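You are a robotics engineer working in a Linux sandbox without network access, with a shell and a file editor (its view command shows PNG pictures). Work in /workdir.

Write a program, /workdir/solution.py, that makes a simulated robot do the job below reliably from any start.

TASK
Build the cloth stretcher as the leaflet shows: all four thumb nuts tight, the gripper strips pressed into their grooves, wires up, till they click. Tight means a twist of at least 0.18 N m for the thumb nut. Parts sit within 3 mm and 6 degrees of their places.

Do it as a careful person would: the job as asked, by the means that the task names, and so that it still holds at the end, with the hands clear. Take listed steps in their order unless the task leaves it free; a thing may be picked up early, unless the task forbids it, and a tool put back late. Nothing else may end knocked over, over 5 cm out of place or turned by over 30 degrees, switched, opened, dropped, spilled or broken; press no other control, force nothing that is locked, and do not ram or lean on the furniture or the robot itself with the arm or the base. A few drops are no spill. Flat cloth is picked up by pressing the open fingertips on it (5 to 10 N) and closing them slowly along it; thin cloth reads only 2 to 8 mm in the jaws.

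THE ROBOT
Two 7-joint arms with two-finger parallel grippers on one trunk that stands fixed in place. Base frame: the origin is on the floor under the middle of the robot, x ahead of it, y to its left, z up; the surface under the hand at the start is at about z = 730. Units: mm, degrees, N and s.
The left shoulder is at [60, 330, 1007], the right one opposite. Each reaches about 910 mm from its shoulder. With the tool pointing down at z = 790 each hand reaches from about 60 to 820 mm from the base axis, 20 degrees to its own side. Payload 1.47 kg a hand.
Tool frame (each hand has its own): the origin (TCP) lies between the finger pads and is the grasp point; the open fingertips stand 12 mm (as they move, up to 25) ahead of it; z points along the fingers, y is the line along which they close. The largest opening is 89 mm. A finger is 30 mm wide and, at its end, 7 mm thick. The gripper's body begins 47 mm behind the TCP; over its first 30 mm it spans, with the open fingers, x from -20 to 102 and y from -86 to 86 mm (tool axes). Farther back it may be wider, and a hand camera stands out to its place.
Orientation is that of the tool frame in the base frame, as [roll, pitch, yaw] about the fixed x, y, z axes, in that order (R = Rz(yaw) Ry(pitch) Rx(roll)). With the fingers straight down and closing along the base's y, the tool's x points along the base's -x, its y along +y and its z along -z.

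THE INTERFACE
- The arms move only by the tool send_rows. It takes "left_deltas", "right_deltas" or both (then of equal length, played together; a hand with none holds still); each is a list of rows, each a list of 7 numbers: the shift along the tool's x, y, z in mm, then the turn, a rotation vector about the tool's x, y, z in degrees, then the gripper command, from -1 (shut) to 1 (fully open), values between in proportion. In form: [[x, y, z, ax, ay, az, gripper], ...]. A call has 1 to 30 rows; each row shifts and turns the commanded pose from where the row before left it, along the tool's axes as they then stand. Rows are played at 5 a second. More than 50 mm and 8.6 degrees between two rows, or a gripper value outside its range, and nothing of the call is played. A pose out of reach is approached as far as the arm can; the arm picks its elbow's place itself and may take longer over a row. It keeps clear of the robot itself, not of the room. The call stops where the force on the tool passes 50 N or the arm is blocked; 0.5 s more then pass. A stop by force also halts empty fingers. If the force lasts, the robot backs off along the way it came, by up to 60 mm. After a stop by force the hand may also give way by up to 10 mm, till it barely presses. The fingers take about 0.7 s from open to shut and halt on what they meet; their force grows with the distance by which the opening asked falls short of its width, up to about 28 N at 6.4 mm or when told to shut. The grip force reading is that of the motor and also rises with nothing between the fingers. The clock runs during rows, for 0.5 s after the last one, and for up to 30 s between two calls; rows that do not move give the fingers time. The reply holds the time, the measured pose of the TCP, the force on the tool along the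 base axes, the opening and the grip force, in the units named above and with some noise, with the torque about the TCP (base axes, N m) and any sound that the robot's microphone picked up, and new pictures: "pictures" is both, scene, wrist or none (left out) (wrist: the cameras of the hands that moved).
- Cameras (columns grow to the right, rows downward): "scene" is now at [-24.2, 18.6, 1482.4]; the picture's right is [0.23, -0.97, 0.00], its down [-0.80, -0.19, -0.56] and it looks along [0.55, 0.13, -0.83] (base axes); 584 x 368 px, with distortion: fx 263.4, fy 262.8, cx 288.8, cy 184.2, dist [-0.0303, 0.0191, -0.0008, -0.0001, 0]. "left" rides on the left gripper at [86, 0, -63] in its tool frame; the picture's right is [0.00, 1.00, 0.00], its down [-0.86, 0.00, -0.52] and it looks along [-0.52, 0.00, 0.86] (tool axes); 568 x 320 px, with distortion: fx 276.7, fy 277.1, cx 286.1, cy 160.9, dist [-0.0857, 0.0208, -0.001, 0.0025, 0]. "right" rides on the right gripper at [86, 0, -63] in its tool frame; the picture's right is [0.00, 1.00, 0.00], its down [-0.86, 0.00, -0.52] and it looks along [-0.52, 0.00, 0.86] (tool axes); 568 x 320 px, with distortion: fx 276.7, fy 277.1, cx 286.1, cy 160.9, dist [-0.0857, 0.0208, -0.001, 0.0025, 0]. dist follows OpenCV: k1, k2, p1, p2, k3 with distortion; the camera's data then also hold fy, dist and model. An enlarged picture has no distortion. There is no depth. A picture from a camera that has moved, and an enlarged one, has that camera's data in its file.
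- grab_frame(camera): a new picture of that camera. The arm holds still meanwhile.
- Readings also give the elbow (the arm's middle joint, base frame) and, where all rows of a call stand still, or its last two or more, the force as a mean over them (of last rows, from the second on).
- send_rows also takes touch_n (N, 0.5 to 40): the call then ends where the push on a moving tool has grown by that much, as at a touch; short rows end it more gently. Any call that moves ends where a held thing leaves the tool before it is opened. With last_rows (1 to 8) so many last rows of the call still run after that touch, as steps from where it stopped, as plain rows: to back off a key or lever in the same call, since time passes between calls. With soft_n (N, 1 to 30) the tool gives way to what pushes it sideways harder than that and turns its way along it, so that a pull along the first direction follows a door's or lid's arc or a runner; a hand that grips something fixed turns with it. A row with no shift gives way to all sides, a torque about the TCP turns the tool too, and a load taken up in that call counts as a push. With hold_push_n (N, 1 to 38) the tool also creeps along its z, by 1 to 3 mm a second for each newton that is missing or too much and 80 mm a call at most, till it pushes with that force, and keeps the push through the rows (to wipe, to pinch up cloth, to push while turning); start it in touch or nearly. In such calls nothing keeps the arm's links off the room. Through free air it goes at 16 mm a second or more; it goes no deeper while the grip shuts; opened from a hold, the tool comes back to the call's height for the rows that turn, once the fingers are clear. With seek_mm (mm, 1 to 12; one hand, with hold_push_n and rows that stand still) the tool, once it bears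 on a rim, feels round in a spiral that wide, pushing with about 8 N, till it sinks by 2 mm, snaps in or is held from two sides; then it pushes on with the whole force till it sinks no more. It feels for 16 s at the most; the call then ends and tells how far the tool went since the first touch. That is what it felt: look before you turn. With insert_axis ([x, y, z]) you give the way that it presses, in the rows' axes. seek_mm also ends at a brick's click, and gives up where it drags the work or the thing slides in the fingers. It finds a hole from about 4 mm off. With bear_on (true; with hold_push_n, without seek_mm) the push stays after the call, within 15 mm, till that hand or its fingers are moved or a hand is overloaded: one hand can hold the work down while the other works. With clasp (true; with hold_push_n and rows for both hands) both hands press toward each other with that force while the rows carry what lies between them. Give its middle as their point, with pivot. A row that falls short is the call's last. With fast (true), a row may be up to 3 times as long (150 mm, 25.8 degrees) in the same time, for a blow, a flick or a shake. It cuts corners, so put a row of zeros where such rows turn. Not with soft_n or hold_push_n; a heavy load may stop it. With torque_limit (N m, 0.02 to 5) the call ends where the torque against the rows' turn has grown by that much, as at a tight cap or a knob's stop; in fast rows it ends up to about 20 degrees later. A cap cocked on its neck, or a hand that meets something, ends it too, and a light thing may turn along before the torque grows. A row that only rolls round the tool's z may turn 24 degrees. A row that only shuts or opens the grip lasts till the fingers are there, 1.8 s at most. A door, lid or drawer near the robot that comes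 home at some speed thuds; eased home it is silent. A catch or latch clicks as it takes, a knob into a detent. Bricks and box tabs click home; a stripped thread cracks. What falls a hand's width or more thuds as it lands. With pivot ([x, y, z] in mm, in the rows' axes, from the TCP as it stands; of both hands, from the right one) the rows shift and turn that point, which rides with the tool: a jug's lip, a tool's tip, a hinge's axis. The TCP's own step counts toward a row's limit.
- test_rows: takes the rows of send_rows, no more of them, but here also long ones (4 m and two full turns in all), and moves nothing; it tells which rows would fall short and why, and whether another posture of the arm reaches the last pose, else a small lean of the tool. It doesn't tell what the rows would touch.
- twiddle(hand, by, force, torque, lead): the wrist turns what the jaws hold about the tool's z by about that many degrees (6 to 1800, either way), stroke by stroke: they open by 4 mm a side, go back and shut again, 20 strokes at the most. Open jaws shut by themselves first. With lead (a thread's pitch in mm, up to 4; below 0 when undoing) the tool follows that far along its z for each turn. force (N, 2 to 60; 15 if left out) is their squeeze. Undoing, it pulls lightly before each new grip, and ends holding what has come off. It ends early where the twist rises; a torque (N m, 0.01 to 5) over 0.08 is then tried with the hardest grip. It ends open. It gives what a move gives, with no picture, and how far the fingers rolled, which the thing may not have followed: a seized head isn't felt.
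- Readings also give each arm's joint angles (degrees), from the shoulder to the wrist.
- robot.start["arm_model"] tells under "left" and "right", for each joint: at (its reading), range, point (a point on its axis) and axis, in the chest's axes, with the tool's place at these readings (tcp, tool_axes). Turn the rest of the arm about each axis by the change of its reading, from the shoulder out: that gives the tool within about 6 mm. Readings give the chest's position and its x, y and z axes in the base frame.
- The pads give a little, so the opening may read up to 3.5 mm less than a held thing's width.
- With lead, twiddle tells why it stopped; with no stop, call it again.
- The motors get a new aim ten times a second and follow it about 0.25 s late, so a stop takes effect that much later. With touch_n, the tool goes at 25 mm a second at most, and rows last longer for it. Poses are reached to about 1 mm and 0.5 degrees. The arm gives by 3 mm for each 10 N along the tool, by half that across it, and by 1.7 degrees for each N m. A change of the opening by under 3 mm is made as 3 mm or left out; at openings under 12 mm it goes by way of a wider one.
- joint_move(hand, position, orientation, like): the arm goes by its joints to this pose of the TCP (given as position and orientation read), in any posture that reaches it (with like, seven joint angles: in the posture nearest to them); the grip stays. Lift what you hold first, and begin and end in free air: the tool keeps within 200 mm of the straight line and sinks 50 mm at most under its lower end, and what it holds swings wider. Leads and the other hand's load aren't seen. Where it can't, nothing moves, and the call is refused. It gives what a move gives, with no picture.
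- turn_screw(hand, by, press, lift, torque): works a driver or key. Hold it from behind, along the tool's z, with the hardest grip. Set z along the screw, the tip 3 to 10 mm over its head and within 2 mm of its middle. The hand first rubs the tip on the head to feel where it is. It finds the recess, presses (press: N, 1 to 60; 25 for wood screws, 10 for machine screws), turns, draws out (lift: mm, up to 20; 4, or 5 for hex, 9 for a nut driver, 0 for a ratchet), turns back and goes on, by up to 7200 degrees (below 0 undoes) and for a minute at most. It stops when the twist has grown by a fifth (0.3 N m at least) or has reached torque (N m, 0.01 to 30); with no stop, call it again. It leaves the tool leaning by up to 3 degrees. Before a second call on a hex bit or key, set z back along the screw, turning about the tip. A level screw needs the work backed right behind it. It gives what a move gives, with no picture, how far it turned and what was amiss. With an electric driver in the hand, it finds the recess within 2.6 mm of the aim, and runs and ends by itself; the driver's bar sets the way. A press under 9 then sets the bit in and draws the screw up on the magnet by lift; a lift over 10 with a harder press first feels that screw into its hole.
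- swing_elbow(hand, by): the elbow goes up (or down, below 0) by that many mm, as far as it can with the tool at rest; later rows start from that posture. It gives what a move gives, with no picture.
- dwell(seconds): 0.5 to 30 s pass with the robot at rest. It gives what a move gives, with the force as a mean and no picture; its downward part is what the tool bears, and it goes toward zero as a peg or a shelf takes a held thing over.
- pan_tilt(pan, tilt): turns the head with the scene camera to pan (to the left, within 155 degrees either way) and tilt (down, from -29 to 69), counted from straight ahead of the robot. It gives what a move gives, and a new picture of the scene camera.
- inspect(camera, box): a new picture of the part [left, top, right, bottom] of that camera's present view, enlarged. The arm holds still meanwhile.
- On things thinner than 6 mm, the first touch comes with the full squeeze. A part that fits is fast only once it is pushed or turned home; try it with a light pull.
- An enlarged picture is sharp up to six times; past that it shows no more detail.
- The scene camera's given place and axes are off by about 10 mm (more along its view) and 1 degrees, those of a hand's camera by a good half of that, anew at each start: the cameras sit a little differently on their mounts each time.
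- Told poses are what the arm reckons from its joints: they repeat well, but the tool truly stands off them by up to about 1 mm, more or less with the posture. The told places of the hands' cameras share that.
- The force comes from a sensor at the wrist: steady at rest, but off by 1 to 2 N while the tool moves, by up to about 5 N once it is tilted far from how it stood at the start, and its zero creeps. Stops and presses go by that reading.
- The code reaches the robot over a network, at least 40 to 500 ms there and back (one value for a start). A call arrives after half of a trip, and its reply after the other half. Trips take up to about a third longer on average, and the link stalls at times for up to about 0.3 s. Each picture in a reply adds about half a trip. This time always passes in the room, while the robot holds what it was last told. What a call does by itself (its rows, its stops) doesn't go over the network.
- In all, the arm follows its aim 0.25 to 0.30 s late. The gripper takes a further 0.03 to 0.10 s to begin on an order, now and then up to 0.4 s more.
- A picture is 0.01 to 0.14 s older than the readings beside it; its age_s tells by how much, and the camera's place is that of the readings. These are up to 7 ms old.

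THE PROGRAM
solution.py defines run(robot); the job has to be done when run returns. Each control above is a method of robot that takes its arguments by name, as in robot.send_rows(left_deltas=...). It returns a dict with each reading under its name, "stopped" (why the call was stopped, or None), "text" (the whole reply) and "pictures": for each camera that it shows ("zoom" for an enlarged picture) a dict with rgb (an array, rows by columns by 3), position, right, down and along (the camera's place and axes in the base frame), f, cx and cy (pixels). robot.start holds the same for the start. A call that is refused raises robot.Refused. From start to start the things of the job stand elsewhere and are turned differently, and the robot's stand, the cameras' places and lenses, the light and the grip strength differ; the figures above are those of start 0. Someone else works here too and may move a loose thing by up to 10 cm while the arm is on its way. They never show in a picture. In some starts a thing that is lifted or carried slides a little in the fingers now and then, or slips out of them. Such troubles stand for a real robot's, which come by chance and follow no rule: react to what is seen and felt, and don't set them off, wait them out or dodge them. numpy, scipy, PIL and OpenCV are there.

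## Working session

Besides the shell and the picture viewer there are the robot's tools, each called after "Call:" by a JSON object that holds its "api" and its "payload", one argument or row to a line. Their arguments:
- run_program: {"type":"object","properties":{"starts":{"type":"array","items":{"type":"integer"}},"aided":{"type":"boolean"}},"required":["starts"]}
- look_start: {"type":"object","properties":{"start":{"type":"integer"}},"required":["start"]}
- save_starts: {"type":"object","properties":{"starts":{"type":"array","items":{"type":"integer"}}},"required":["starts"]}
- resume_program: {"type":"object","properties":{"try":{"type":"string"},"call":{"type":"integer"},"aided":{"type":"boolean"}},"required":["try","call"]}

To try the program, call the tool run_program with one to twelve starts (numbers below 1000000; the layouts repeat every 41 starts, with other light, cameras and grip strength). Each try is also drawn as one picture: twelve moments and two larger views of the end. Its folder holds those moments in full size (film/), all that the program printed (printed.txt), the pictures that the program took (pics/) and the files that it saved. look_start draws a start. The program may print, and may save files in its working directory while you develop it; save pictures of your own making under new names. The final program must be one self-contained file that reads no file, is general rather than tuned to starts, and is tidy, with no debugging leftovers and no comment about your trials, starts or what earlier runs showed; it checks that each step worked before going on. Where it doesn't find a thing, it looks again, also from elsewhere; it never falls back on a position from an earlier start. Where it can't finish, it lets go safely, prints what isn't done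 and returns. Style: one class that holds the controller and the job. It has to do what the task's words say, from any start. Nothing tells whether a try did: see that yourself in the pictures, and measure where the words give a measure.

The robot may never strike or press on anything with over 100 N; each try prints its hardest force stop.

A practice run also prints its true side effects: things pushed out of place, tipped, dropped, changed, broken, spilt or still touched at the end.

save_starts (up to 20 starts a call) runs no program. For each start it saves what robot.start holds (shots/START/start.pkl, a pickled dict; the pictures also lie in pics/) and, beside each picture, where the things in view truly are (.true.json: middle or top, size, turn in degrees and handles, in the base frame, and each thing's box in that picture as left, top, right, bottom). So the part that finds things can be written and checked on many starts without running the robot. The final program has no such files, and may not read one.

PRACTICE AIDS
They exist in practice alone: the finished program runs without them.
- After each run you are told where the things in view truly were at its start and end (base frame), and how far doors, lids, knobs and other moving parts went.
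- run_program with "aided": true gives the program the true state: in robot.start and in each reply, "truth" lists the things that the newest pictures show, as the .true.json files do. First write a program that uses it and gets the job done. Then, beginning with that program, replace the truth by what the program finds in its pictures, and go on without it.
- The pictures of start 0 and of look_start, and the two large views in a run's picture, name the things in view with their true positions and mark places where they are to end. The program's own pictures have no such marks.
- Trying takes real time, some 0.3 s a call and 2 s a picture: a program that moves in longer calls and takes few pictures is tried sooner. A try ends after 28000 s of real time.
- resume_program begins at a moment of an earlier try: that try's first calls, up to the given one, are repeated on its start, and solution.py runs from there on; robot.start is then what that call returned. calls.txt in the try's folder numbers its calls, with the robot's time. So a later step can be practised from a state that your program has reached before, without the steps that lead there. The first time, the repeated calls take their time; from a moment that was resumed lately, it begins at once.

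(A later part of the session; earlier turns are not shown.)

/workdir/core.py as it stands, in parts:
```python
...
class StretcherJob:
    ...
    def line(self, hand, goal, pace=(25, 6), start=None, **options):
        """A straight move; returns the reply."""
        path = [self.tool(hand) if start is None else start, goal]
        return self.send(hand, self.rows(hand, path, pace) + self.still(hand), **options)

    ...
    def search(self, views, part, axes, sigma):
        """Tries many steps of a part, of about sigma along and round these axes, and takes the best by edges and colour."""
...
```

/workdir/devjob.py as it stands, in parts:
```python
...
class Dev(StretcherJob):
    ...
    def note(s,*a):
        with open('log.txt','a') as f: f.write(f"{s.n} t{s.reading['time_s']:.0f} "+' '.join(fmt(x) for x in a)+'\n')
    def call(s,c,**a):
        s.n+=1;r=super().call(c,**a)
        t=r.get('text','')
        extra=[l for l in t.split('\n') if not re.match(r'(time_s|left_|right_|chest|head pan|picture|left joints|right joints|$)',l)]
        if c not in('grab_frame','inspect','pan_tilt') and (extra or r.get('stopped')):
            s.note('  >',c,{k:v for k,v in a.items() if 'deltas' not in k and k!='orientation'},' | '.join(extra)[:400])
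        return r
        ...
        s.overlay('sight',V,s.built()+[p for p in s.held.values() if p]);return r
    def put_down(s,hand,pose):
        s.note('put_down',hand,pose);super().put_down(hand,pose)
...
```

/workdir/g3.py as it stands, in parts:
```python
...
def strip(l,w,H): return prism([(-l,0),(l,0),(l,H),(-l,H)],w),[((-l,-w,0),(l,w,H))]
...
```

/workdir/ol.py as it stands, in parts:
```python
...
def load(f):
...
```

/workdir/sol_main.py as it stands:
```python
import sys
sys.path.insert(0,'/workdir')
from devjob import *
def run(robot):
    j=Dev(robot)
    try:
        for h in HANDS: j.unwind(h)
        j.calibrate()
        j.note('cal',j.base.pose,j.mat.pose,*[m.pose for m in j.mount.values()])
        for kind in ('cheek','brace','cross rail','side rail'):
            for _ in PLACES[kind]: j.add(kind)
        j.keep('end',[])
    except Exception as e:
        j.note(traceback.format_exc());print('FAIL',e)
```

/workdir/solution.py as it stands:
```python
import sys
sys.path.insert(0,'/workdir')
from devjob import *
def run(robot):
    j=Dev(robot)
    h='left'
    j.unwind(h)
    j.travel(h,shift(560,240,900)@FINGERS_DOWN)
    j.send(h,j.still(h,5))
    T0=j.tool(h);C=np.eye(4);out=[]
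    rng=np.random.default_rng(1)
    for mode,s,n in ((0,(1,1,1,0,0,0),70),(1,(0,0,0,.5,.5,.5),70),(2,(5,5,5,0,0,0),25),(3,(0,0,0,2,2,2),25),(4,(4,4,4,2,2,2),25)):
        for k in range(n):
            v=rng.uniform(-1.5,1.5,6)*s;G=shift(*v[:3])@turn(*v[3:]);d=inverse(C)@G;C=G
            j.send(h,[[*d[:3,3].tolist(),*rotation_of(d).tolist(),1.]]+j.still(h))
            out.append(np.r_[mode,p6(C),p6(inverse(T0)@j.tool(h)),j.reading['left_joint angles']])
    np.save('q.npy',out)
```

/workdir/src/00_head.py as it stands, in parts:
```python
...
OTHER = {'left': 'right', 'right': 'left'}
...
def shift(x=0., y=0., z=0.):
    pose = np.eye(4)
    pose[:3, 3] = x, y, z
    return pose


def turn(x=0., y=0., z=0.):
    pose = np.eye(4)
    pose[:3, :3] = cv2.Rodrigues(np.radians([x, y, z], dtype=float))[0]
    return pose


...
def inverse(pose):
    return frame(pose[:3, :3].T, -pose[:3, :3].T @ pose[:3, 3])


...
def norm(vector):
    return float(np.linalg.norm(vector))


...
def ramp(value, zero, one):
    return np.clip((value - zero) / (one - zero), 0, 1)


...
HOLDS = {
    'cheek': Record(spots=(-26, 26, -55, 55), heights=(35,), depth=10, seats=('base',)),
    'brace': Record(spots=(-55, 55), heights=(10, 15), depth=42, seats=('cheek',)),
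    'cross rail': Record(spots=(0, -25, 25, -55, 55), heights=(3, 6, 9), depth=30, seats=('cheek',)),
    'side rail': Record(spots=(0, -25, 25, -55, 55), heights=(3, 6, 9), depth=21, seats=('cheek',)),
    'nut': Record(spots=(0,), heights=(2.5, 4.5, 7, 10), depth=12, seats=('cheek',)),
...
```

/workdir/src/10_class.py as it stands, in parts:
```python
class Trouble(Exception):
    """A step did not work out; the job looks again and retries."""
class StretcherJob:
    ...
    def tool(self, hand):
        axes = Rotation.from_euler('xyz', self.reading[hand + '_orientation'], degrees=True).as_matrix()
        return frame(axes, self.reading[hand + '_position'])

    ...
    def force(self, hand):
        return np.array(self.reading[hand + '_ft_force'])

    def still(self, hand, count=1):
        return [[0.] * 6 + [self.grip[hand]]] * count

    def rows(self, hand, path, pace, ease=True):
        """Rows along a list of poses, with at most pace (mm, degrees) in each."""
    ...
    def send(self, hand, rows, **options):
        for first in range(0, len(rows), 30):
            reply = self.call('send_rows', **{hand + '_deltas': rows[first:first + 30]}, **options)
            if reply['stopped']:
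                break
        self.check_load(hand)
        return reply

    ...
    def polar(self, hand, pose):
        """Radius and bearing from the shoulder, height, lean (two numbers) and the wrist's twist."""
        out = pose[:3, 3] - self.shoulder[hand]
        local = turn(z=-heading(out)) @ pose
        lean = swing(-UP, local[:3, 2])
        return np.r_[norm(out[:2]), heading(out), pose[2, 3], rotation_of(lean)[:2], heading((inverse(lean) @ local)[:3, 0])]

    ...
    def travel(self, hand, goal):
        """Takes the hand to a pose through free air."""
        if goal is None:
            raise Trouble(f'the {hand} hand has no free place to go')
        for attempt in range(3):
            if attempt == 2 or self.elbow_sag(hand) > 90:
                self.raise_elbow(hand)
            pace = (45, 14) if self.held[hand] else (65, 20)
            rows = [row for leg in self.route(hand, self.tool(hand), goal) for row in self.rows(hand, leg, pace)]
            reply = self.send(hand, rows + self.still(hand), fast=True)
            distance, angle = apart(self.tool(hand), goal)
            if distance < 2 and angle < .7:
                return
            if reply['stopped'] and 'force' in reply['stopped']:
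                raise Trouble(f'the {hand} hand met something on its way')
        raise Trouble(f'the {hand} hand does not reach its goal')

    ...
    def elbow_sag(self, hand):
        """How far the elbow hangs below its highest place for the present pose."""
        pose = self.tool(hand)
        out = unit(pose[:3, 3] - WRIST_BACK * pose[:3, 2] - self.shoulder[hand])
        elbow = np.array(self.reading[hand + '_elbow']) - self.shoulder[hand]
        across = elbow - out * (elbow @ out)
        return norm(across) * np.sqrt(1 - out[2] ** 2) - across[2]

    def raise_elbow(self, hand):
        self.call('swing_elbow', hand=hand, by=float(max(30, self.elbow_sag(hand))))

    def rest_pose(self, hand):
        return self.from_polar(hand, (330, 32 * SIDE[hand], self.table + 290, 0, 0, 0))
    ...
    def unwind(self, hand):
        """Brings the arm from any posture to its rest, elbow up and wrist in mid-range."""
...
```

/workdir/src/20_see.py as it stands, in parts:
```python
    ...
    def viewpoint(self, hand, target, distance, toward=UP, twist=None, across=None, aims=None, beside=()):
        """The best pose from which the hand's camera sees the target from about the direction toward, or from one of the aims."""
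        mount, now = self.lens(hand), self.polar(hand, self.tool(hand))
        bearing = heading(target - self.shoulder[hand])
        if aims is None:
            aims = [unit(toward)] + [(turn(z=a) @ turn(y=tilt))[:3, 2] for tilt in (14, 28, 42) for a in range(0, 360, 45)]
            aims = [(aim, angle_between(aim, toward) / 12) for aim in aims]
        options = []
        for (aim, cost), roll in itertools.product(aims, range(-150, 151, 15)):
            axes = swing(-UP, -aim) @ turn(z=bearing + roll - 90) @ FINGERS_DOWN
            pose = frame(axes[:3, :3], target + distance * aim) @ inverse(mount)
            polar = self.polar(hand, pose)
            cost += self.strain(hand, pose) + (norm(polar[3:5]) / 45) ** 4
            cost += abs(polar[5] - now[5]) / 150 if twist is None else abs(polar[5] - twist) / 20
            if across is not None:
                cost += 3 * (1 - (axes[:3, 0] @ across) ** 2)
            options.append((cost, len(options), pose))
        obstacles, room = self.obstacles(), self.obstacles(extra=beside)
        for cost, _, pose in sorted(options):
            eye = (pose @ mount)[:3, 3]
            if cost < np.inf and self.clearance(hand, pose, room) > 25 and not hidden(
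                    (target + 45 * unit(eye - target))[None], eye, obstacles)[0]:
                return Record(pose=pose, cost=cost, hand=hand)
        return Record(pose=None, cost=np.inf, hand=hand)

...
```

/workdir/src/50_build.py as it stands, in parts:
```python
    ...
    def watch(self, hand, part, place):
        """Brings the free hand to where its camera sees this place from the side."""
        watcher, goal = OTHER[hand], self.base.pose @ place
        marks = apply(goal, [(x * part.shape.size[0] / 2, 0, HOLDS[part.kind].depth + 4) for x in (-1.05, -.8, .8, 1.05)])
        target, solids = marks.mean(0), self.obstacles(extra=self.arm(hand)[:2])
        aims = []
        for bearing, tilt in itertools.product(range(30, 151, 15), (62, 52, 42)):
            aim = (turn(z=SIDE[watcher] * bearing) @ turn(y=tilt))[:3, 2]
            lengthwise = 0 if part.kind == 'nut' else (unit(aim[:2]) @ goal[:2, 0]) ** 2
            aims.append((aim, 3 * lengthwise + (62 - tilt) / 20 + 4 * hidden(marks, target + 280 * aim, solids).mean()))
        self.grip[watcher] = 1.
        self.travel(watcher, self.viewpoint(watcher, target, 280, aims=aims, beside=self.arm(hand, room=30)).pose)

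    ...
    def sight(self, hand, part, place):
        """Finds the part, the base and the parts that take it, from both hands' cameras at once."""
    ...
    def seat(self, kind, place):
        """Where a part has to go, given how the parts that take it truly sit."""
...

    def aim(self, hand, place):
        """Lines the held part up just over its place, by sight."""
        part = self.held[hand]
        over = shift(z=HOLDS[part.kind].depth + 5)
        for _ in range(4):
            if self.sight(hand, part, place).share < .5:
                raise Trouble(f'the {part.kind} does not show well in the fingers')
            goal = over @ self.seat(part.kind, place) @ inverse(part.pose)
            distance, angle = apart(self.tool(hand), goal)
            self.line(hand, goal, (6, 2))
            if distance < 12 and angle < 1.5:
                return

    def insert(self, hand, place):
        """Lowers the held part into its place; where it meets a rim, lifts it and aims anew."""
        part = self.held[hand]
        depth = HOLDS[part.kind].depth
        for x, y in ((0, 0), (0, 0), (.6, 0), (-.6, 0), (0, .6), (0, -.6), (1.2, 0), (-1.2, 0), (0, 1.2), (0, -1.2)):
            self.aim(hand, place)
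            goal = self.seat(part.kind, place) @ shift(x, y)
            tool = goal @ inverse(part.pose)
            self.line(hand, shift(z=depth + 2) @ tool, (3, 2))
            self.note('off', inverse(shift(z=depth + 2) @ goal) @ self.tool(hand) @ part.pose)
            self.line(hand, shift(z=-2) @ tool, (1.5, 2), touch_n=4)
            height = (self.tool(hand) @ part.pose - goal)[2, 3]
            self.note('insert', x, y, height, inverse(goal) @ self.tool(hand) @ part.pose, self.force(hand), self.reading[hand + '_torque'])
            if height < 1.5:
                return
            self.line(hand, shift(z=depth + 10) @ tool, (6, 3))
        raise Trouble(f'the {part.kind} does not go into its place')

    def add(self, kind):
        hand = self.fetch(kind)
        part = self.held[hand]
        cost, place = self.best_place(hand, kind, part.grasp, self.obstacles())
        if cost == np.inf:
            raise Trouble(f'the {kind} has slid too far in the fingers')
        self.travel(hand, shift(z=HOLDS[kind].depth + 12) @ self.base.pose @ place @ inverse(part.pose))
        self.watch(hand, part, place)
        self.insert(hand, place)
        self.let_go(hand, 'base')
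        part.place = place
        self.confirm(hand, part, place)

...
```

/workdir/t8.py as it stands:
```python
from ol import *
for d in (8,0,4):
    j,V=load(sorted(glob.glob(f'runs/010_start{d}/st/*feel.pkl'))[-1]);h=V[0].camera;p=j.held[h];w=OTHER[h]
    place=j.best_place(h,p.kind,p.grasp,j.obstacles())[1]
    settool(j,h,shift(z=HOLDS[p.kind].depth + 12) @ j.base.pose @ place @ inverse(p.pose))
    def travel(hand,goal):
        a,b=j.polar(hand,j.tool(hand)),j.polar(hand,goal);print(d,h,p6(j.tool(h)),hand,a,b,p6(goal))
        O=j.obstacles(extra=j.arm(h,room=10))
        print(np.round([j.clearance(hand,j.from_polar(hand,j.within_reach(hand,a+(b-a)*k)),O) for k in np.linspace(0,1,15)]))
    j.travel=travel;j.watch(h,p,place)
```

View /workdir/v/a.png

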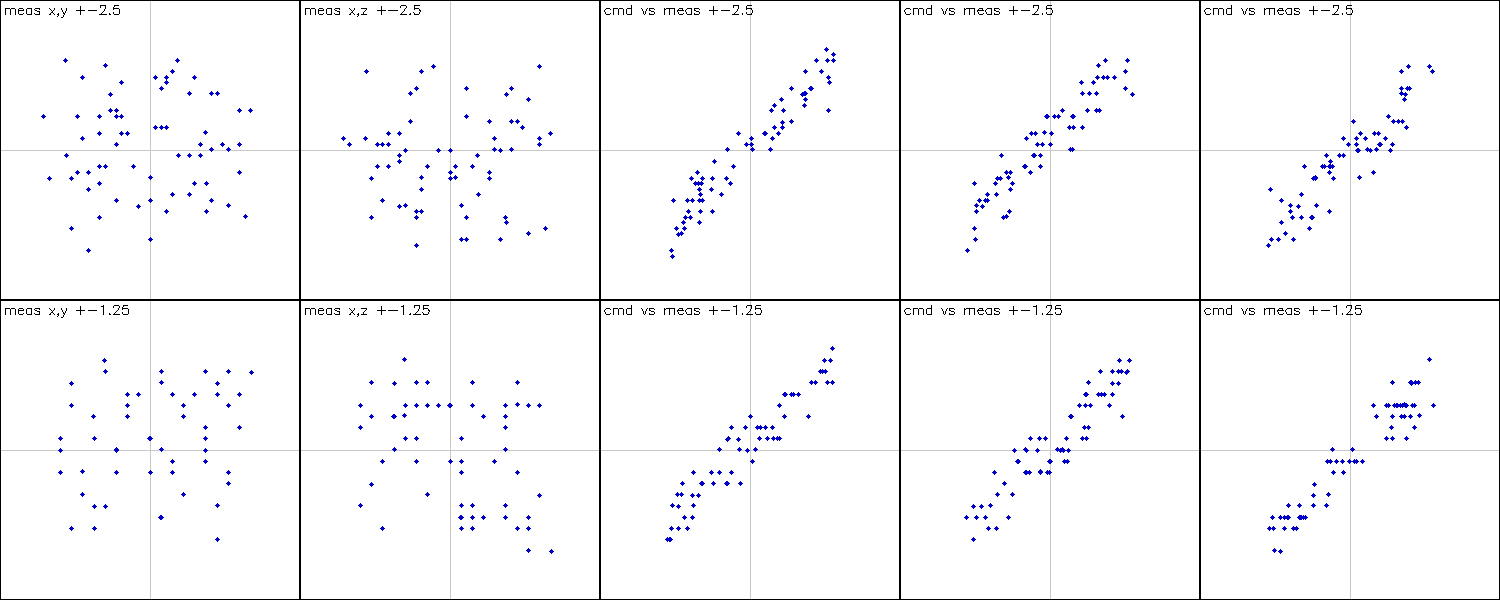

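```bash
cd /workdir && cat > t9.py <<'E'
import numpy as np,cv2
from scipy.spatial.transform import Rotation as Ro
np.set_printoptions(precision=2,suppress=True,linewidth=190)
q=np.load('runs/014_start0/q.npy')
a=q[q[:,0]==0]
for k in range(1,16): print(a[k,1:4]-a[k-1,1:4],a[k,7:10]-a[k-1,7:10],a[k,7:10]-a[k,1:4])
a=q[q[:,0]==1]
for k in range(1,14): print(a[k,4:7]-a[k-1,4:7],a[k,10:13]-a[k-1,10:13],a[k,10:13]-a[k,4:7],a[k,7:10])
# lattice search
for name,y,f0 in (('pos',q[q[:,0]==0][:,7:10],1),('pos2',q[np.isin(q[:,0],(0,2))][:,7:10],1),('rot',q[q[:,0]==1][:,10:13],2)):
    rng=np.random.default_rng(0);K=rng.normal(size=(300000,3));K*=(rng.uniform(.7,1.6,300000)*f0/np.linalg.norm(K,axis=1))[:,None]
    s=abs(np.exp(2j*np.pi*K@y.T).mean(1));out=[]
    for i in np.argsort(-s)[:3000]:
        if all(min(np.linalg.norm(K[i]-o),np.linalg.norm(K[i]+o))>.4*f0 for o in out): out.append(K[i]);print(name,K[i],round(s[i],2),round(np.linalg.norm(K[i]),2))
        if len(out)==4: break
E
python t9.py
```

```text
[ 0.95 -1.62  1.22] [ 0.7 -1.2  1. ] [-0.08  0.17 -0.15]
[-1.49  1.14 -0.74] [-1.7  1.6 -1. ] [-0.29  0.64 -0.41]
[-0.38 -1.58  1.34] [-0.3 -2.2  1.1] [-0.21  0.01 -0.65]
[ 2.27  1.39 -0.63] [2.7 1.4 0. ] [ 0.21  0.03 -0.02]
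[-1.34 -1.83  0.25] [-1.6 -1.6 -0.1] [-0.05  0.25 -0.37]
[-1.43  1.24 -0.49] [-1.9  1.5  0.2] [-0.52  0.51  0.32]
[ 1.66 -0.81  1.14] [ 2.2 -1.7  0.9] [ 0.02 -0.38  0.08]
[-1.34  1.68 -0.47] [-1.5  2.4 -1. ] [-0.15  0.34 -0.45]
[ 0.13 -2.21  0.52] [ 0.6 -2.2  1. ] [0.33 0.35 0.03]
[ 0.25 -0.22 -0.63] [-0.5 -0.9 -0.8] [-0.42 -0.32 -0.14]
[-0.18  1.9   0.48] [0.6 2.4 1.1] [0.35 0.18 0.49]
[ 2.04 -0.65 -0.65] [ 2.1  -0.49 -1.2 ] [ 0.42  0.33 -0.07]
[-0.2   1.39  0.21] [-0.8  1.2 -0.2] [-0.18  0.14 -0.48]
[ 0.01 -2.47  0.5 ] [ 0.6 -2.3  0.9] [ 0.41  0.31 -0.08]
[-0.42  0.35 -1.29] [-1.   0.2 -1.2] [-0.17  0.17  0.01]
[-0.83 -0.05 -0.14] [-1.1 -0.3 -0.1] [-0.09 -0.06  0.02] [0.3 0.6 0.1]
[ 0.61  0.89 -0.33] [ 0.8  0.9 -0.4] [ 0.11 -0.05 -0.05] [-0.   0.5  0.2]
[-0.01 -0.44 -0.1 ] [-0.1 -0.5 -0. ] [ 0.02 -0.11  0.05] [0.1 0.6 0.1]
[0.54 0.42 0.13] [ 0.6  0.4 -0.1] [ 0.08 -0.14 -0.18] [-0.   0.7  0.1]
[-0.24 -0.82  0.21] [-0.2 -0.5  0.1] [ 0.11  0.18 -0.29] [0.2 0.7 0.1]
[-0.89  0.61  0.05] [-1.   0.2  0.5] [ 0.01 -0.23  0.16] [0.1 0.6 0.1]
[0.83 0.37 0.55] [1.  0.6 0.4] [0.18 0.   0.  ] [0.2 0.3 0.1]
[-0.66 -0.51  0.06] [-0.7 -0.4  0. ] [ 0.14  0.11 -0.05] [0.4 0.2 0. ]
[-0.26 -0.38 -0.52] [-0.1 -0.5 -0.5] [ 0.3  -0.01 -0.04] [0.2 0.3 0. ]
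[-0.12 -0.13  0.49] [-0.5  0.2  0.5] [-0.08  0.31 -0.02] [0.1 0.2 0. ]
[0.77 0.11 0.15] [ 0.8 -0.2 -0. ] [-0.05  0.   -0.17] [ 0.2 -0.1 -0.2]
[ 0.6   0.77 -1.12] [ 0.7  0.9 -1. ] [ 0.06  0.14 -0.06] [ 0.   0.  -0.1]
[-1.36 -1.06  0.92] [-1.5 -0.9  0.8] [-0.09  0.3  -0.18] [ 0.1  0.2 -0.4]
pos [0.56 1.22 0.43] 0.41 1.41
pos [0.4  0.98 1.08] 0.39 1.51
pos [ 0.21  0.94 -0.  ] 0.38 0.96
pos [-0.54  1.06  0.89] 0.36 1.48
pos2 [0.56 1.27 0.45] 0.39 1.46
pos2 [-1.11  0.08  0.48] 0.35 1.21
pos2 [0.4  0.98 1.08] 0.33 1.51
pos2 [-0.18 -1.01  0.11] 0.33 1.03
rot [ 2.28  1.49 -0.  ] 0.61 2.72
rot [ 1.48 -2.34  0.05] 0.42 2.77
rot [ 0.33  2.03 -1.94] 0.4 2.83
rot [ 0.08 -0.04 -2.  ] 0.4 2.0
```

```bash
cd /workdir && cat > t9.py <<'E'
import numpy as np,cv2
np.set_printoptions(precision=2,suppress=True,linewidth=190)
q=np.load('runs/014_start0/q.npy');ims=[]
def plot(x,y,s,t):
    im=np.full((400,400,3),255,np.uint8)
    for k in range(-4,5):
        u=int(200+k/4*190);cv2.line(im,(u,0),(u,400),(220,220,220));cv2.line(im,(0,u),(400,u),(220,220,220))
    for a,b in zip(x,y): cv2.circle(im,(int(200+a/s*190),int(200-b/s*190)),2,(200,0,0),-1)
    cv2.putText(im,t+f' +-{s}',(3,14),0,.45,(0,0,0));cv2.rectangle(im,(0,0),(399,399),(0,0,0));return im
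for m,o,s in ((0,0,4),(1,3,2)):
    a=q[q[:,0]==m];y=np.diff(a[:,7+o:10+o],axis=0);y=np.r_[y,-y]
    ims.append(np.hstack([plot(y[:,0],y[:,1],s,'diff x,y'),plot(y[:,0],y[:,2],s,'diff x,z'),plot(y[:,1],y[:,2],s,'diff y,z')]))
cv2.imwrite('v/a.png',np.vstack(ims))
E
python t9.py
```

```text
(no output)
```

View /workdir/v/a.png

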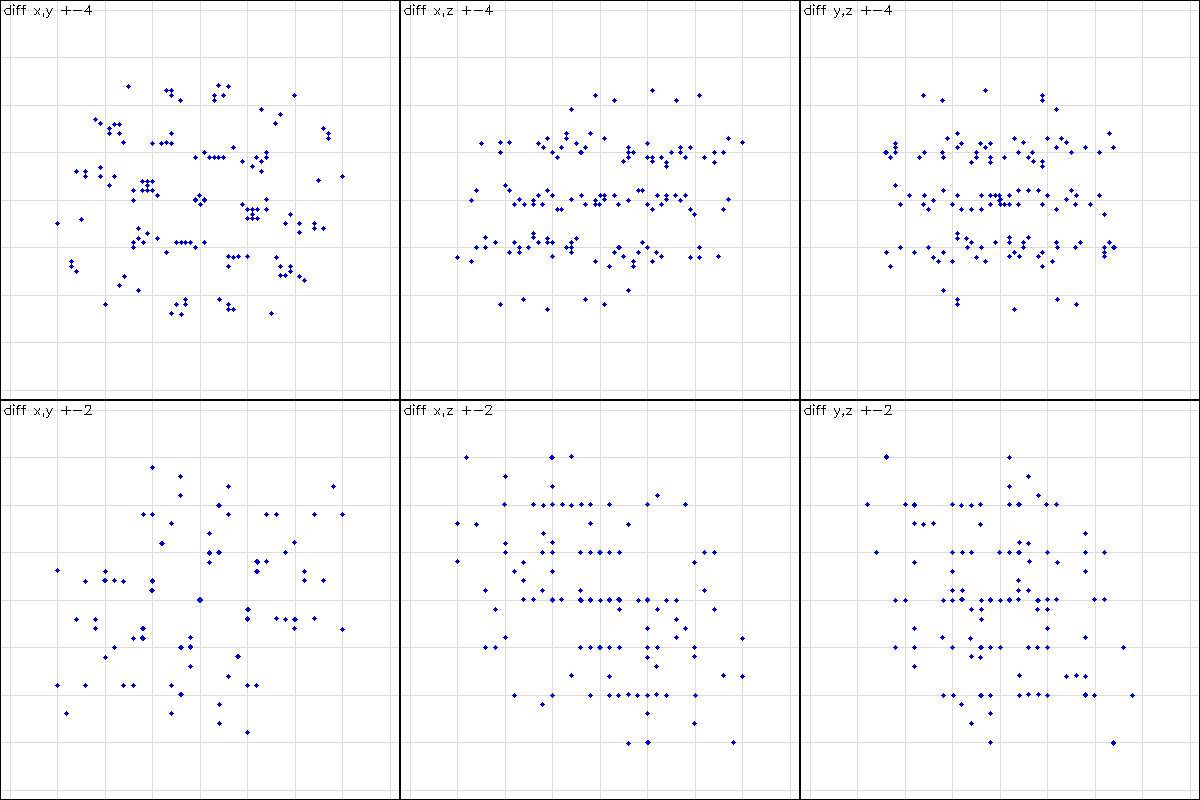

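```bash
cd /workdir && cp sol_main.py solution.py; sed -i 's/for d in (8,0,4)/for d in (1,4)/; s/010_start/011_start/' t8.py && python t8.py; tail -8 runs/011_start8/log.txt | sed 's/File/\nFile/g' | cut -c1-330 | grep -v devjob; tail -9 runs/011_start8/calls.txt | cut -c1-250
```

```text
1 left [ 362.69  -60.05  884.47 -127.2   127.16   -0.13] right [ 330.22  -31.98 1019.7     0.1    -0.     -0.12] [ 271.8    57.62  934.61  -56.91  -29.58 -139.74] [ 205.65 -100.36  934.61  -96.54   84.11  -64.79]
[ 60.  60.  60.  60.  60.  31. -15. -28. -24. -36. -28. -17.  -0.  14.  46.]
4 left [ 462.78   40.52  885.69  127.54 -127.01    0.17] right [ 330.24  -32.02 1020.5    -0.      0.1     0.02] [ 408.95   53.08  934.74  -54.88  -34.99 -133.94] [305.64  -2.93 934.74 -96.81  82.47 -65.62]
[60. 60. 60. 60. 60. 60. 60. 60. 50. 28. -1.  6. 11. 28. 47.]
62 t92 ADD cheek cpu 12.61 real 61.45
64 t97  > swing_elbow {'hand': 'right', 'by': 352.99667569813573} right hand out of reach, approached as far as the arm can: row 1
65 t99  > send_rows {'fast': True} right hand out of reach, approached as far as the arm can: row 4 (row 4: the arm would meet the robot's body; short by 46.0 mm and 16.0 degrees)
66 t100  > swing_elbow {'hand': 'right', 'by': 379.4581317140543} right hand out of reach, approached as far as the arm can: row 1
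67 t101  > send_rows {'fast': True} right hand out of reach, approached as far as the arm can: row 1 (row 1: the arm would meet the robot's body; short by 17.0 mm and 6.0 degrees)
68 t102  > swing_elbow {'hand': 'right', 'by': 379.9929350996358} right hand out of reach, approached as far as the arm can: row 1
69 t103  > send_rows {'fast': True} right hand out of reach, approached as far as the arm can: row 1 (row 1: the arm would meet the robot's body; short by 18.0 mm and 6.0 degrees)
69 t103 Traceback (most recent call last): 
File "solution.py", line 11, in run for _ in PLACES[kind]: j.add(kind) ~~~~~^^^^^^ 
File "/workdir/core.py", line 1413, in add hand = self.fetch(kind) 
File "/workdir/core.py", line 1317, in fetch part = self.examine(part) 
File "/workdir/core.py", line 1099, in examine self.travel(hand, stand.pose) ~~~~~~~~~~~^^^^^^^^^^^^^^^^^^ 
File "/workdir/core.py", line 540, in travel raise Trouble(f'the {hand} hand does not reach its goal') core.Trouble: the right hand does not reach its goal 
61 92.7 s inspect
62 93.0 s inspect
63 96.3 s send_rows
64 97.4 s swing_elbow
65 99.0 s send_rows
66 100.1 s swing_elbow
67 101.1 s send_rows
68 102.1 s swing_elbow
69 103.1 s send_rows
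```

```bash
cd /workdir && python - <<'E'
def sub(f,a,b):
    s=open(f).read(); assert s.count(a)==1,(f,a,s.count(a)); open(f,'w').write(s.replace(a,b))
sub('src/20_see.py',"(norm(polar[3:5]) / 45) ** 4","(norm(polar[3:5]) / 34) ** 4")
sub('src/50_build.py',"(62, 52, 42)):","(60, 50, 40)):")
sub('src/50_build.py',"3 * lengthwise + (62 - tilt) / 20","1.5 * lengthwise + (60 - tilt) / 20")
sub('src/10_class.py',"""            if attempt == 2 or self.elbow_sag(hand) > 90:
                self.raise_elbow(hand)
""","""            if attempt == 2 or self.elbow_sag(hand) > 250:
                self.unwind(hand)
            elif self.elbow_sag(hand) > 90:
                self.call('swing_elbow', hand=hand, by=float(self.elbow_sag(hand)))
""")
sub('src/10_class.py',"""    def raise_elbow(self, hand):
        self.call('swing_elbow', hand=hand, by=float(max(30, self.elbow_sag(hand))))

""","")
sub('src/10_class.py',"if distance < 2 and angle < .7:","if distance < 2.5 and angle < 1.2:")
sub('src/00_head.py',"depth=42, seats","depth=60, seats")
s=open('src/50_build.py').read()
a=s.index('    def aim(');b=s.index('    def add(')
s=s[:a]+'''    def insert(self, hand, place):
        """Lowers the held part into its place, one end first. Where it meets a rim, it lifts a little and tries close by."""
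        part, chance = self.held[hand], np.random.default_rng(0)
        half, height = min(100, part.shape.size[0] / 2), HOLDS[part.kind].depth + 6
        pitch = -1.6 * np.sign(part.grasp.tool[0, 3] or 1)
        for attempt in range(36):
            if attempt % 6 == 0:
                if self.sight(hand, part, place).share < .5:
                    raise Trouble(f'the {part.kind} does not show well in the fingers')
                goal = self.seat(part.kind, place)
            along, one, other = min(.1 * attempt, .45) * chance.standard_normal(3).clip(-2, 2)
            aim = goal @ shift(along, (one + other) / 2) @ turn(z=np.degrees((one - other) / 2 / half))
            path = [aim @ shift(z=z) @ turn(y=pitch * ramp(z, 1.5, 4.5)) @ inverse(part.pose) for z in (height, 4.5, 1.5, -2.5) if z <= height]
            self.line(hand, path[0], (4, 2))
            self.send(hand, self.rows(hand, path, (1.6, 1)) + self.still(hand), touch_n=3.5)
            height = (self.tool(hand) @ part.pose - goal)[2, 3]
            self.note('insert', attempt, height, inverse(goal) @ self.tool(hand) @ part.pose, self.force(hand), self.reading[hand + '_torque'])
            if height < 1.8:
                return
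            height += 2
        raise Trouble(f'the {part.kind} does not go into its place')

'''+s[b:]
open('src/50_build.py','w').write(s)
sub('devjob.py',"    def put_down(s,","""    def travel(s,hand,goal):
        super().travel(hand,goal)
        if s.elbow_sag(hand)>60: s.note('sag',hand,s.elbow_sag(hand),s.polar(hand,goal))
    def watch(s,hand,part,place):
        super().watch(hand,part,place);s.note('watch',s.polar(OTHER[hand],s.tool(OTHER[hand])))
    def put_down(s,""")
E
python build.py; python t8.py
```

```text
1 left [ 362.69  -60.05  884.47 -127.2   127.16   -0.13] right [ 330.22  -31.98 1019.7     0.1    -0.     -0.12] [ 269.05   57.69  930.2   -60.72  -34.46 -124.6 ] [ 203.89 -102.5   930.2  -104.46   69.02  -75.11]
[ 60.  60.  60.  60.  60.  23. -14. -16. -25. -36. -22.  -7.   5.  22.  52.]
4 left [ 462.78   40.52  885.69  127.54 -127.01    0.17] right [ 330.24  -32.02 1020.5    -0.      0.1     0.02] [ 406.35   53.04  930.95  -57.9   -40.44 -118.51] [ 304.29   -5.19  930.95 -104.65   67.27  -75.77]
[60. 60. 60. 60. 60. 60. 60. 60. 48. 14.  1.  9. 22. 24. 54.]
```

Call:
{"api": "run_program", "payload": {
  "starts": [1,4,0,8,2,7]
}}

```text
start 1: the program ran to its end; ended at 229 s after 162 calls; force stops 0; side effects: gf brace is still touched; picture: runs/015_start1/film.png
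truly, at the start (base frame, mm): side cheek middle [452.0, -238.0, 788.0], turned 0.0 degrees; side cheek middle [452.0, -292.0, 788.0], turned 0.0 degrees; brace middle [431.0, 111.0, 756.0], turned -4.0 degrees; cross rail middle [620.0, 286.0, 747.0], turned -117.0 degrees; cross rail middle [497.0, 268.0, 747.0], turned -90.0 degrees; side rail middle [422.0, 268.0, 747.0], turned -90.0 degrees; side rail middle [347.0, 268.0, 747.0], turned -90.0 degrees; thumb nut middle [279.0, -164.0, 745.0], turned 41.0 degrees; thumb nut middle [285.0, -413.0, 745.0], turned -169.0 degrees; thumb nut middle [285.0, -272.0, 745.0], turned 180.0 degrees; thumb nut middle [260.0, -331.0, 737.0], turned 75.0 degrees; gripper strip middle [457.0, -353.0, 746.0], turned -2.0 degrees; gripper strip middle [521.0, -391.0, 746.0], turned 2.0 degrees; gripper strip middle [641.0, -540.0, 738.0], turned -139.0 degrees; gripper strip middle [353.0, -551.0, 743.0], turned -75.0 degrees; stretcher base middle [462.0, -60.0, 747.0], turned -90.0 degrees
truly, at the end (base frame, mm): side cheek middle [462.0, 32.0, 796.0], turned 0.0 degrees; side cheek middle [462.0, -167.0, 796.0], turned 0.0 degrees; brace middle [462.0, -66.0, 781.0], turned -90.0 degrees; cross rail middle [620.0, 286.0, 747.0], turned -117.0 degrees; cross rail middle [497.0, 268.0, 747.0], turned -90.0 degrees; side rail middle [422.0, 268.0, 747.0], turned -90.0 degrees; side rail middle [347.0, 268.0, 747.0], turned -90.0 degrees; thumb nut middle [279.0, -164.0, 745.0], turned 41.0 degrees; thumb nut middle [285.0, -413.0, 745.0], turned -169.0 degrees; thumb nut middle [285.0, -272.0, 745.0], turned 180.0 degrees; thumb nut middle [260.0, -331.0, 737.0], turned 75.0 degrees; gripper strip middle [457.0, -353.0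, 746.0], turned -2.0 degrees; gripper strip middle [521.0, -391.0, 746.0], turned 2.0 degrees; gripper strip middle [641.0, -540.0, 738.0], turned -139.0 degrees; gripper strip middle [353.0, -551.0, 743.0], turned -75.0 degrees; stretcher base middle [462.0, -66.0, 747.0], turned -90.0 degrees
FAIL the base does not show where it was

start 4: the program ran to its end; ended at 263 s after 148 calls; force stops 0; side effects: none; picture: runs/015_start4/film.png
truly, at the start (base frame, mm): side cheek middle [552.0, -138.0, 788.0], turned 0.0 degrees; side cheek middle [552.0, -192.0, 788.0], turned 0.0 degrees; brace middle [552.0, 211.0, 756.0], turned 0.0 degrees; cross rail middle [672.0, 368.0, 747.0], turned -90.0 degrees; cross rail middle [597.0, 368.0, 747.0], turned -90.0 degrees; side rail middle [511.0, 377.0, 747.0], turned 86.0 degrees; side rail middle [447.0, 368.0, 747.0], turned -90.0 degrees; thumb nut middle [408.0, -171.0, 745.0], turned 106.0 degrees; thumb nut middle [586.0, -338.0, 745.0], turned -66.0 degrees; thumb nut middle [764.0, -250.0, 737.0], turned 111.0 degrees; thumb nut middle [403.0, -364.0, 745.0], turned 1.0 degrees; gripper strip middle [640.0, -248.0, 746.0], turned 0.0 degrees; gripper strip middle [640.0, -298.0, 746.0], turned 0.0 degrees; gripper strip middle [464.0, -248.0, 746.0], turned 0.0 degrees; gripper strip middle [809.0, -387.0, 738.0], turned 136.0 degrees; stretcher base middle [562.0, 40.0, 747.0], turned -90.0 degrees
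truly, at the end (base frame, mm): side cheek middle [562.0, -60.0, 796.0], turned 0.0 degrees; side cheek middle [562.0, 140.0, 796.0], turned 0.0 degrees; brace middle [563.0, 40.0, 775.0], turned 90.0 degrees; cross rail middle [672.0, 368.0, 747.0], turned -90.0 degrees; cross rail middle [627.0, 374.0, 747.0], turned -87.0 degrees; side rail middle [511.0, 377.0, 747.0], turned 86.0 degrees; side rail middle [447.0, 368.0, 747.0], turned -90.0 degrees; thumb nut middle [408.0, -171.0, 745.0], turned 106.0 degrees; thumb nut middle [586.0, -338.0, 745.0], turned -66.0 degrees; thumb nut middle [764.0, -250.0, 737.0], turned 111.0 degrees; thumb nut middle [403.0, -364.0, 745.0], turned 1.0 degrees; gripper strip middle [640.0, -248.0, 746.0], turned 0.0 degrees; gripper strip middle [640.0, -298.0, 746.0], turned 0.0 degrees; gripper strip middle [464.0, -248.0, 746.0], turned 0.0 degrees; gripper strip middle [809.0, -387.0, 738.0], turned 136.0 degrees; stretcher base middle [562.0, 40.0, 747.0], turned -90.0 degrees
FAIL the cross rail is no longer where it was

start 0: the program ran to its end; ended at 297 s after 223 calls; force stops 0; side effects: gf brace is still touched; picture: runs/015_start0/film.png
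truly, at the start (base frame, mm): side cheek middle [552.0, -38.0, 788.0], turned 0.0 degrees; side cheek middle [552.0, -92.0, 788.0], turned 0.0 degrees; brace middle [552.0, 311.0, 756.0], turned 0.0 degrees; cross rail middle [672.0, 468.0, 747.0], turned -90.0 degrees; cross rail middle [597.0, 468.0, 747.0], turned -90.0 degrees; side rail middle [522.0, 468.0, 747.0], turned -90.0 degrees; side rail middle [408.0, 487.0, 747.0], turned 84.0 degrees; thumb nut middle [667.0, -357.0, 737.0], turned 74.0 degrees; thumb nut middle [451.0, -151.0, 745.0], turned 92.0 degrees; thumb nut middle [762.0, -256.0, 737.0], turned -173.0 degrees; thumb nut middle [704.0, -299.0, 745.0], turned -172.0 degrees; gripper strip middle [640.0, -148.0, 746.0], turned 0.0 degrees; gripper strip middle [640.0, -198.0, 746.0], turned 0.0 degrees; gripper strip middle [401.0, -320.0, 745.0], turned -113.0 degrees; gripper strip middle [408.0, -152.0, 746.0], turned -93.0 degrees; stretcher base middle [562.0, 140.0, 747.0], turned -90.0 degrees
truly, at the end (base frame, mm): side cheek middle [564.0, 237.0, 796.0], turned 0.0 degrees; side cheek middle [563.0, 37.0, 796.0], turned 0.0 degrees; brace middle [564.0, 137.0, 782.0], turned 90.0 degrees; cross rail middle [672.0, 468.0, 747.0], turned -90.0 degrees; cross rail middle [597.0, 468.0, 747.0], turned -90.0 degrees; side rail middle [522.0, 468.0, 747.0], turned -90.0 degrees; side rail middle [408.0, 487.0, 747.0], turned 84.0 degrees; thumb nut middle [667.0, -357.0, 737.0], turned 74.0 degrees; thumb nut middle [451.0, -151.0, 745.0], turned 92.0 degrees; thumb nut middle [762.0, -256.0, 737.0], turned -173.0 degrees; thumb nut middle [704.0, -299.0, 745.0], turned -172.0 degrees; gripper strip middle [640.0, -148.0, 746.0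], turned 0.0 degrees; gripper strip middle [640.0, -198.0, 746.0], turned 0.0 degrees; gripper strip middle [401.0, -320.0, 745.0], turned -114.0 degrees; gripper strip middle [408.0, -152.0, 746.0], turned -93.0 degrees; stretcher base middle [563.0, 137.0, 747.0], turned -90.0 degrees
FAIL the brace does not go into its place

start 8: the program ran to its end; ended at 366 s after 245 calls; force stops 0; side effects: gf brace is still touched; picture: runs/015_start8/film.png
truly, at the start (base frame, mm): side cheek middle [402.0, -188.0, 788.0], turned 0.0 degrees; side cheek middle [402.0, -242.0, 788.0], turned 0.0 degrees; brace middle [402.0, 161.0, 756.0], turned 0.0 degrees; cross rail middle [598.0, 287.0, 746.0], turned 6.0 degrees; cross rail middle [447.0, 318.0, 747.0], turned -90.0 degrees; side rail middle [372.0, 318.0, 747.0], turned -90.0 degrees; side rail middle [297.0, 318.0, 747.0], turned -90.0 degrees; thumb nut middle [503.0, -467.0, 741.0], turned -167.0 degrees; thumb nut middle [335.0, -376.0, 745.0], turned -118.0 degrees; thumb nut middle [706.0, -322.0, 737.0], turned 2.0 degrees; thumb nut middle [616.0, -306.0, 737.0], turned -135.0 degrees; gripper strip middle [490.0, -298.0, 746.0], turned 0.0 degrees; gripper strip middle [455.0, -345.0, 746.0], turned 168.0 degrees; gripper strip middle [210.0, -221.0, 738.0], turned 88.0 degrees; gripper strip middle [390.0, -482.0, 743.0], turned 157.0 degrees; stretcher base middle [412.0, -10.0, 747.0], turned -90.0 degrees
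truly, at the end (base frame, mm): side cheek middle [410.0, 94.0, 796.0], turned 0.0 degrees; side cheek middle [409.0, -109.0, 797.0], turned 0.0 degrees; brace middle [409.0, -7.0, 791.0], turned -90.0 degrees; cross rail middle [598.0, 287.0, 746.0], turned 6.0 degrees; cross rail middle [447.0, 318.0, 747.0], turned -90.0 degrees; side rail middle [372.0, 318.0, 747.0], turned -90.0 degrees; side rail middle [297.0, 318.0, 747.0], turned -90.0 degrees; thumb nut middle [503.0, -467.0, 741.0], turned -166.0 degrees; thumb nut middle [335.0, -376.0, 745.0], turned -118.0 degrees; gripper strip middle [490.0, -298.0, 746.0], turned 0.0 degrees; gripper strip middle [455.0, -345.0, 746.0], turned 168.0 degrees; gripper strip middle [210.0, -221.0, 738.0], turned 88.0 degrees; gripper strip middle [390.0, -482.0, 743.0], turned 157.0 degrees; stretcher base middle [410.0, -9.0, 747.0], turned -90.0 degrees; parts board middle [402.0, -10.0, 740.0], turned -90.0 degrees; stretcher leaflet middle [745.0, 16.0, 863.0], turned -78.0 degrees
FAIL the brace does not go into its place

start 2: the program ran to its end; ended at 392 s after 256 calls; force stops 0; side effects: none; picture: runs/015_start2/film.png
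truly, at the start (base frame, mm): side cheek middle [552.0, -38.0, 788.0], turned 0.0 degrees; side cheek middle [552.0, -92.0, 788.0], turned 0.0 degrees; brace middle [552.0, 311.0, 756.0], turned 0.0 degrees; cross rail middle [758.0, 492.0, 745.0], turned 130.0 degrees; cross rail middle [619.0, 464.0, 747.0], turned 90.0 degrees; side rail middle [522.0, 468.0, 747.0], turned -90.0 degrees; side rail middle [430.0, 486.0, 747.0], turned 77.0 degrees; thumb nut middle [367.0, -253.0, 739.0], turned 23.0 degrees; thumb nut middle [483.0, -215.0, 745.0], turned 178.0 degrees; thumb nut middle [695.0, -360.0, 737.0], turned 12.0 degrees; thumb nut middle [787.0, -163.0, 737.0], turned 9.0 degrees; gripper strip middle [610.0, -152.0, 746.0], turned 10.0 degrees; gripper strip middle [640.0, -198.0, 746.0], turned 0.0 degrees; gripper strip middle [394.0, -106.0, 746.0], turned 81.0 degrees; gripper strip middle [507.0, -315.0, 744.0], turned 170.0 degrees; stretcher base middle [562.0, 140.0, 747.0], turned -90.0 degrees
truly, at the end (base frame, mm): side cheek middle [561.0, 239.0, 796.0], turned 0.0 degrees; side cheek middle [562.0, 39.0, 796.0], turned 0.0 degrees; brace middle [561.0, 139.0, 775.0], turned 90.0 degrees; cross rail middle [461.0, 139.0, 825.0], turned 91.0 degrees; cross rail middle [661.0, 140.0, 825.0], turned 90.0 degrees; side rail middle [562.0, 40.0, 825.0], turned -180.0 degrees; side rail middle [560.0, 239.0, 825.0], turned 0.0 degrees; thumb nut middle [367.0, -253.0, 739.0], turned 23.0 degrees; thumb nut middle [483.0, -215.0, 745.0], turned 178.0 degrees; thumb nut middle [695.0, -360.0, 737.0], turned 12.0 degrees; gripper strip middle [610.0, -152.0, 746.0], turned 10.0 degrees; gripper strip middle [640.0, -198.0, 746.0], turned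 0.0 degrees; gripper strip middle [394.0, -106.0, 746.0], turned 81.0 degrees; gripper strip middle [507.0, -316.0, 744.0], turned 171.0 degrees; stretcher base middle [561.0, 139.0, 747.0], turned -90.0 degrees; parts board middle [552.0, 140.0, 740.0], turned -90.0 degrees

start 7: the program ran to its end; ended at 271 s after 177 calls; force stops 0; side effects: gf rail1 is still touched; picture: runs/015_start7/film.png
truly, at the start (base frame, mm): side cheek middle [502.0, -88.0, 788.0], turned 0.0 degrees; side cheek middle [502.0, -142.0, 788.0], turned 0.0 degrees; brace middle [502.0, 261.0, 756.0], turned 0.0 degrees; cross rail middle [706.0, 474.0, 745.0], turned 159.0 degrees; cross rail middle [547.0, 418.0, 747.0], turned -90.0 degrees; side rail middle [472.0, 418.0, 747.0], turned -90.0 degrees; side rail middle [322.0, 362.0, 745.0], turned 90.0 degrees; thumb nut middle [319.0, -331.0, 741.0], turned 118.0 degrees; thumb nut middle [332.0, -30.0, 745.0], turned -131.0 degrees; thumb nut middle [318.0, -203.0, 740.0], turned 157.0 degrees; thumb nut middle [611.0, -367.0, 741.0], turned 165.0 degrees; gripper strip middle [590.0, -198.0, 746.0], turned 0.0 degrees; gripper strip middle [590.0, -248.0, 746.0], turned 0.0 degrees; gripper strip middle [383.0, -272.0, 746.0], turned -98.0 degrees; gripper strip middle [576.0, -421.0, 738.0], turned 8.0 degrees; stretcher base middle [512.0, 90.0, 747.0], turned -90.0 degrees
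truly, at the end (base frame, mm): side cheek middle [512.0, 190.0, 796.0], turned 0.0 degrees; side cheek middle [512.0, -10.0, 796.0], turned 0.0 degrees; brace middle [512.0, 90.0, 775.0], turned 90.0 degrees; cross rail middle [412.0, 90.0, 868.0], turned 90.0 degrees; cross rail middle [611.0, 89.0, 825.0], turned 90.0 degrees; side rail middle [472.0, 418.0, 747.0], turned -90.0 degrees; side rail middle [321.0, 362.0, 745.0], turned 90.0 degrees; thumb nut middle [319.0, -331.0, 741.0], turned 118.0 degrees; thumb nut middle [332.0, -30.0, 745.0], turned -131.0 degrees; thumb nut middle [318.0, -203.0, 740.0], turned 157.0 degrees; thumb nut middle [611.0, -367.0, 741.0], turned 165.0 degrees; gripper strip middle [590.0, -198.0, 746.0], turned 0.0 degrees; gripper strip middle [590.0, -248.0, 746.0], turned 0.0 degrees; gripper strip middle [383.0, -272.0, 746.0], turned -98.0 degrees; gripper strip middle [576.0, -421.0, 738.0], turned 8.0 degrees; stretcher base middle [512.0, 90.0, 747.0], turned -90.0 degrees
FAIL no free way for the arm
```

```bash
cd /workdir && cat > sm.py <<'E'
import sys,glob,re
for d in sorted(glob.glob(f'runs/{sys.argv[1]}_start*')):
    out=[]
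    for l in open(d+'/log.txt'):
        w=l.split()
        if w[2]=='ADD': out.append(f"\n  {w[0]} {w[1]} "+l.split('ADD ')[1].split(' cpu')[0]+':')
        elif w[2]=='insert': out.append('%.0f'%float(w[4]))
        elif w[2]=='put_down': out.append('PD')
        elif w[2]=='sag': out.append('sag%.0f'%float(w[4]))
        elif w[2]=='confirm':
            v=[float(x) for x in re.findall(r'-?\d+\.\d*',l.split('}')[1])];out.append('ok'+re.search(r'share=(\S+)',l)[1]+'(z%.1f)'%v[2])
        elif w[2]=='TROUBLE': out.append('!!'+' '.join(w[3:])[:90]+'!!')
        elif w[2]=='Traceback': out.append('\n  EXC '+l.strip()[-110:])
        elif w[2]=='>' and 'changed by as much' not in l: out.append('<'+w[0]+' '+l.split('} ')[-1].strip()[:70]+'>')
        elif w[2].isupper(): out.append(' '.join(w[2:])[:70])
    s=' '.join(out)
    print(d,s if len(sys.argv)>2 else re.sub(r'\n  (\d+ t\d+ )(?!EXC)',r' | ',s))
E
python sm.py 015
```

```text
runs/015_start0  | cheek: 0 ok0.95(z-0.1)  | cheek: 12 1 ok0.95(z-0.1)  | brace: sag125 PD sag111 sag89 <124 right hand out of reach, approached as far as the arm can: row 1> <125 right hand out of reach, approached as far as the arm can: row 8 (row > <126 right hand out of reach, approached as far as the arm can: row 1> <127 right hand out of reach, approached as far as the arm can: row 1 (row > <128 right hand out of reach, approached as far as the arm can: row 1 (row > 16 17 17 17 17 17 17 17 17 17 17 17 17 16 16 16 16 16 17 17 17 17 16 17 17 17 17 17 18 8 8 8 9 8 8 8 
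  EXC aise Trouble(f'the {part.kind} does not go into its place') core.Trouble: the brace does not go into its place
runs/015_start1  | cheek: sag86 0 ok0.92(z0.2)  | cheek: sag86 12 12 -0 ok0.88(z-0.1)  | brace: PD 18 17 11 7 8 5 8 5 6 3 5 5 
  EXC te_base raise Trouble('the base does not show where it was') core.Trouble: the base does not show where it was
runs/015_start2  | cheek: 6 6 0 ok0.94(z-0.0)  | cheek: 12 11 11 12 7 9 0 ok0.96(z0.2)  | brace: sag117 PD 15 2 ok0.97(z0.3)  | cross rail: -0 ok0.97(z-0.2)  | cross rail: sag60 -0 ok0.90(z-0.1)  | side rail: 7 -0 ok0.92(z-0.1)  | side rail: 7 0 ok0.97(z-0.2)
runs/015_start4  | cheek: sag65 0 ok0.94(z-0.2)  | cheek: 0 ok0.90(z-0.2)  | brace: PD sag94 38 4 2 2 ok0.90(z1.2)  | cross rail: 
  EXC e Trouble(f'the {part.kind} is no longer where it was') core.Trouble: the cross rail is no longer where it was
runs/015_start7  | cheek: -0 ok0.95(z-0.1)  | cheek: 0 ok0.97(z0.2)  | brace: PD 40 39 16 1 ok0.94(z0.6)  | cross rail: sag70 sag62 -0 ok0.98(z0.0)  | cross rail: sag226 sag93 <177 right hand out of reach, approached as far as the arm can: row 1> 
  EXC ir/core.py", line 522, in route raise Trouble('no free way for the arm') core.Trouble: no free way for the arm
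runs/015_start8  | cheek: sag347 10 11 8 10 9 8 4 3 3 3 4 4 0 ok0.92(z0.0)  | cheek: 12 0 ok0.94(z0.1)  | brace: sag60 PD 17 15 16 16 16 17 18 15 14 16 16 19 16 16 15 15 13 14 15 16 17 17 14 15 16 17 17 18 18 15 16 16 14 15 16 16 
  EXC aise Trouble(f'the {part.kind} does not go into its place') core.Trouble: the brace does not go into its place
```

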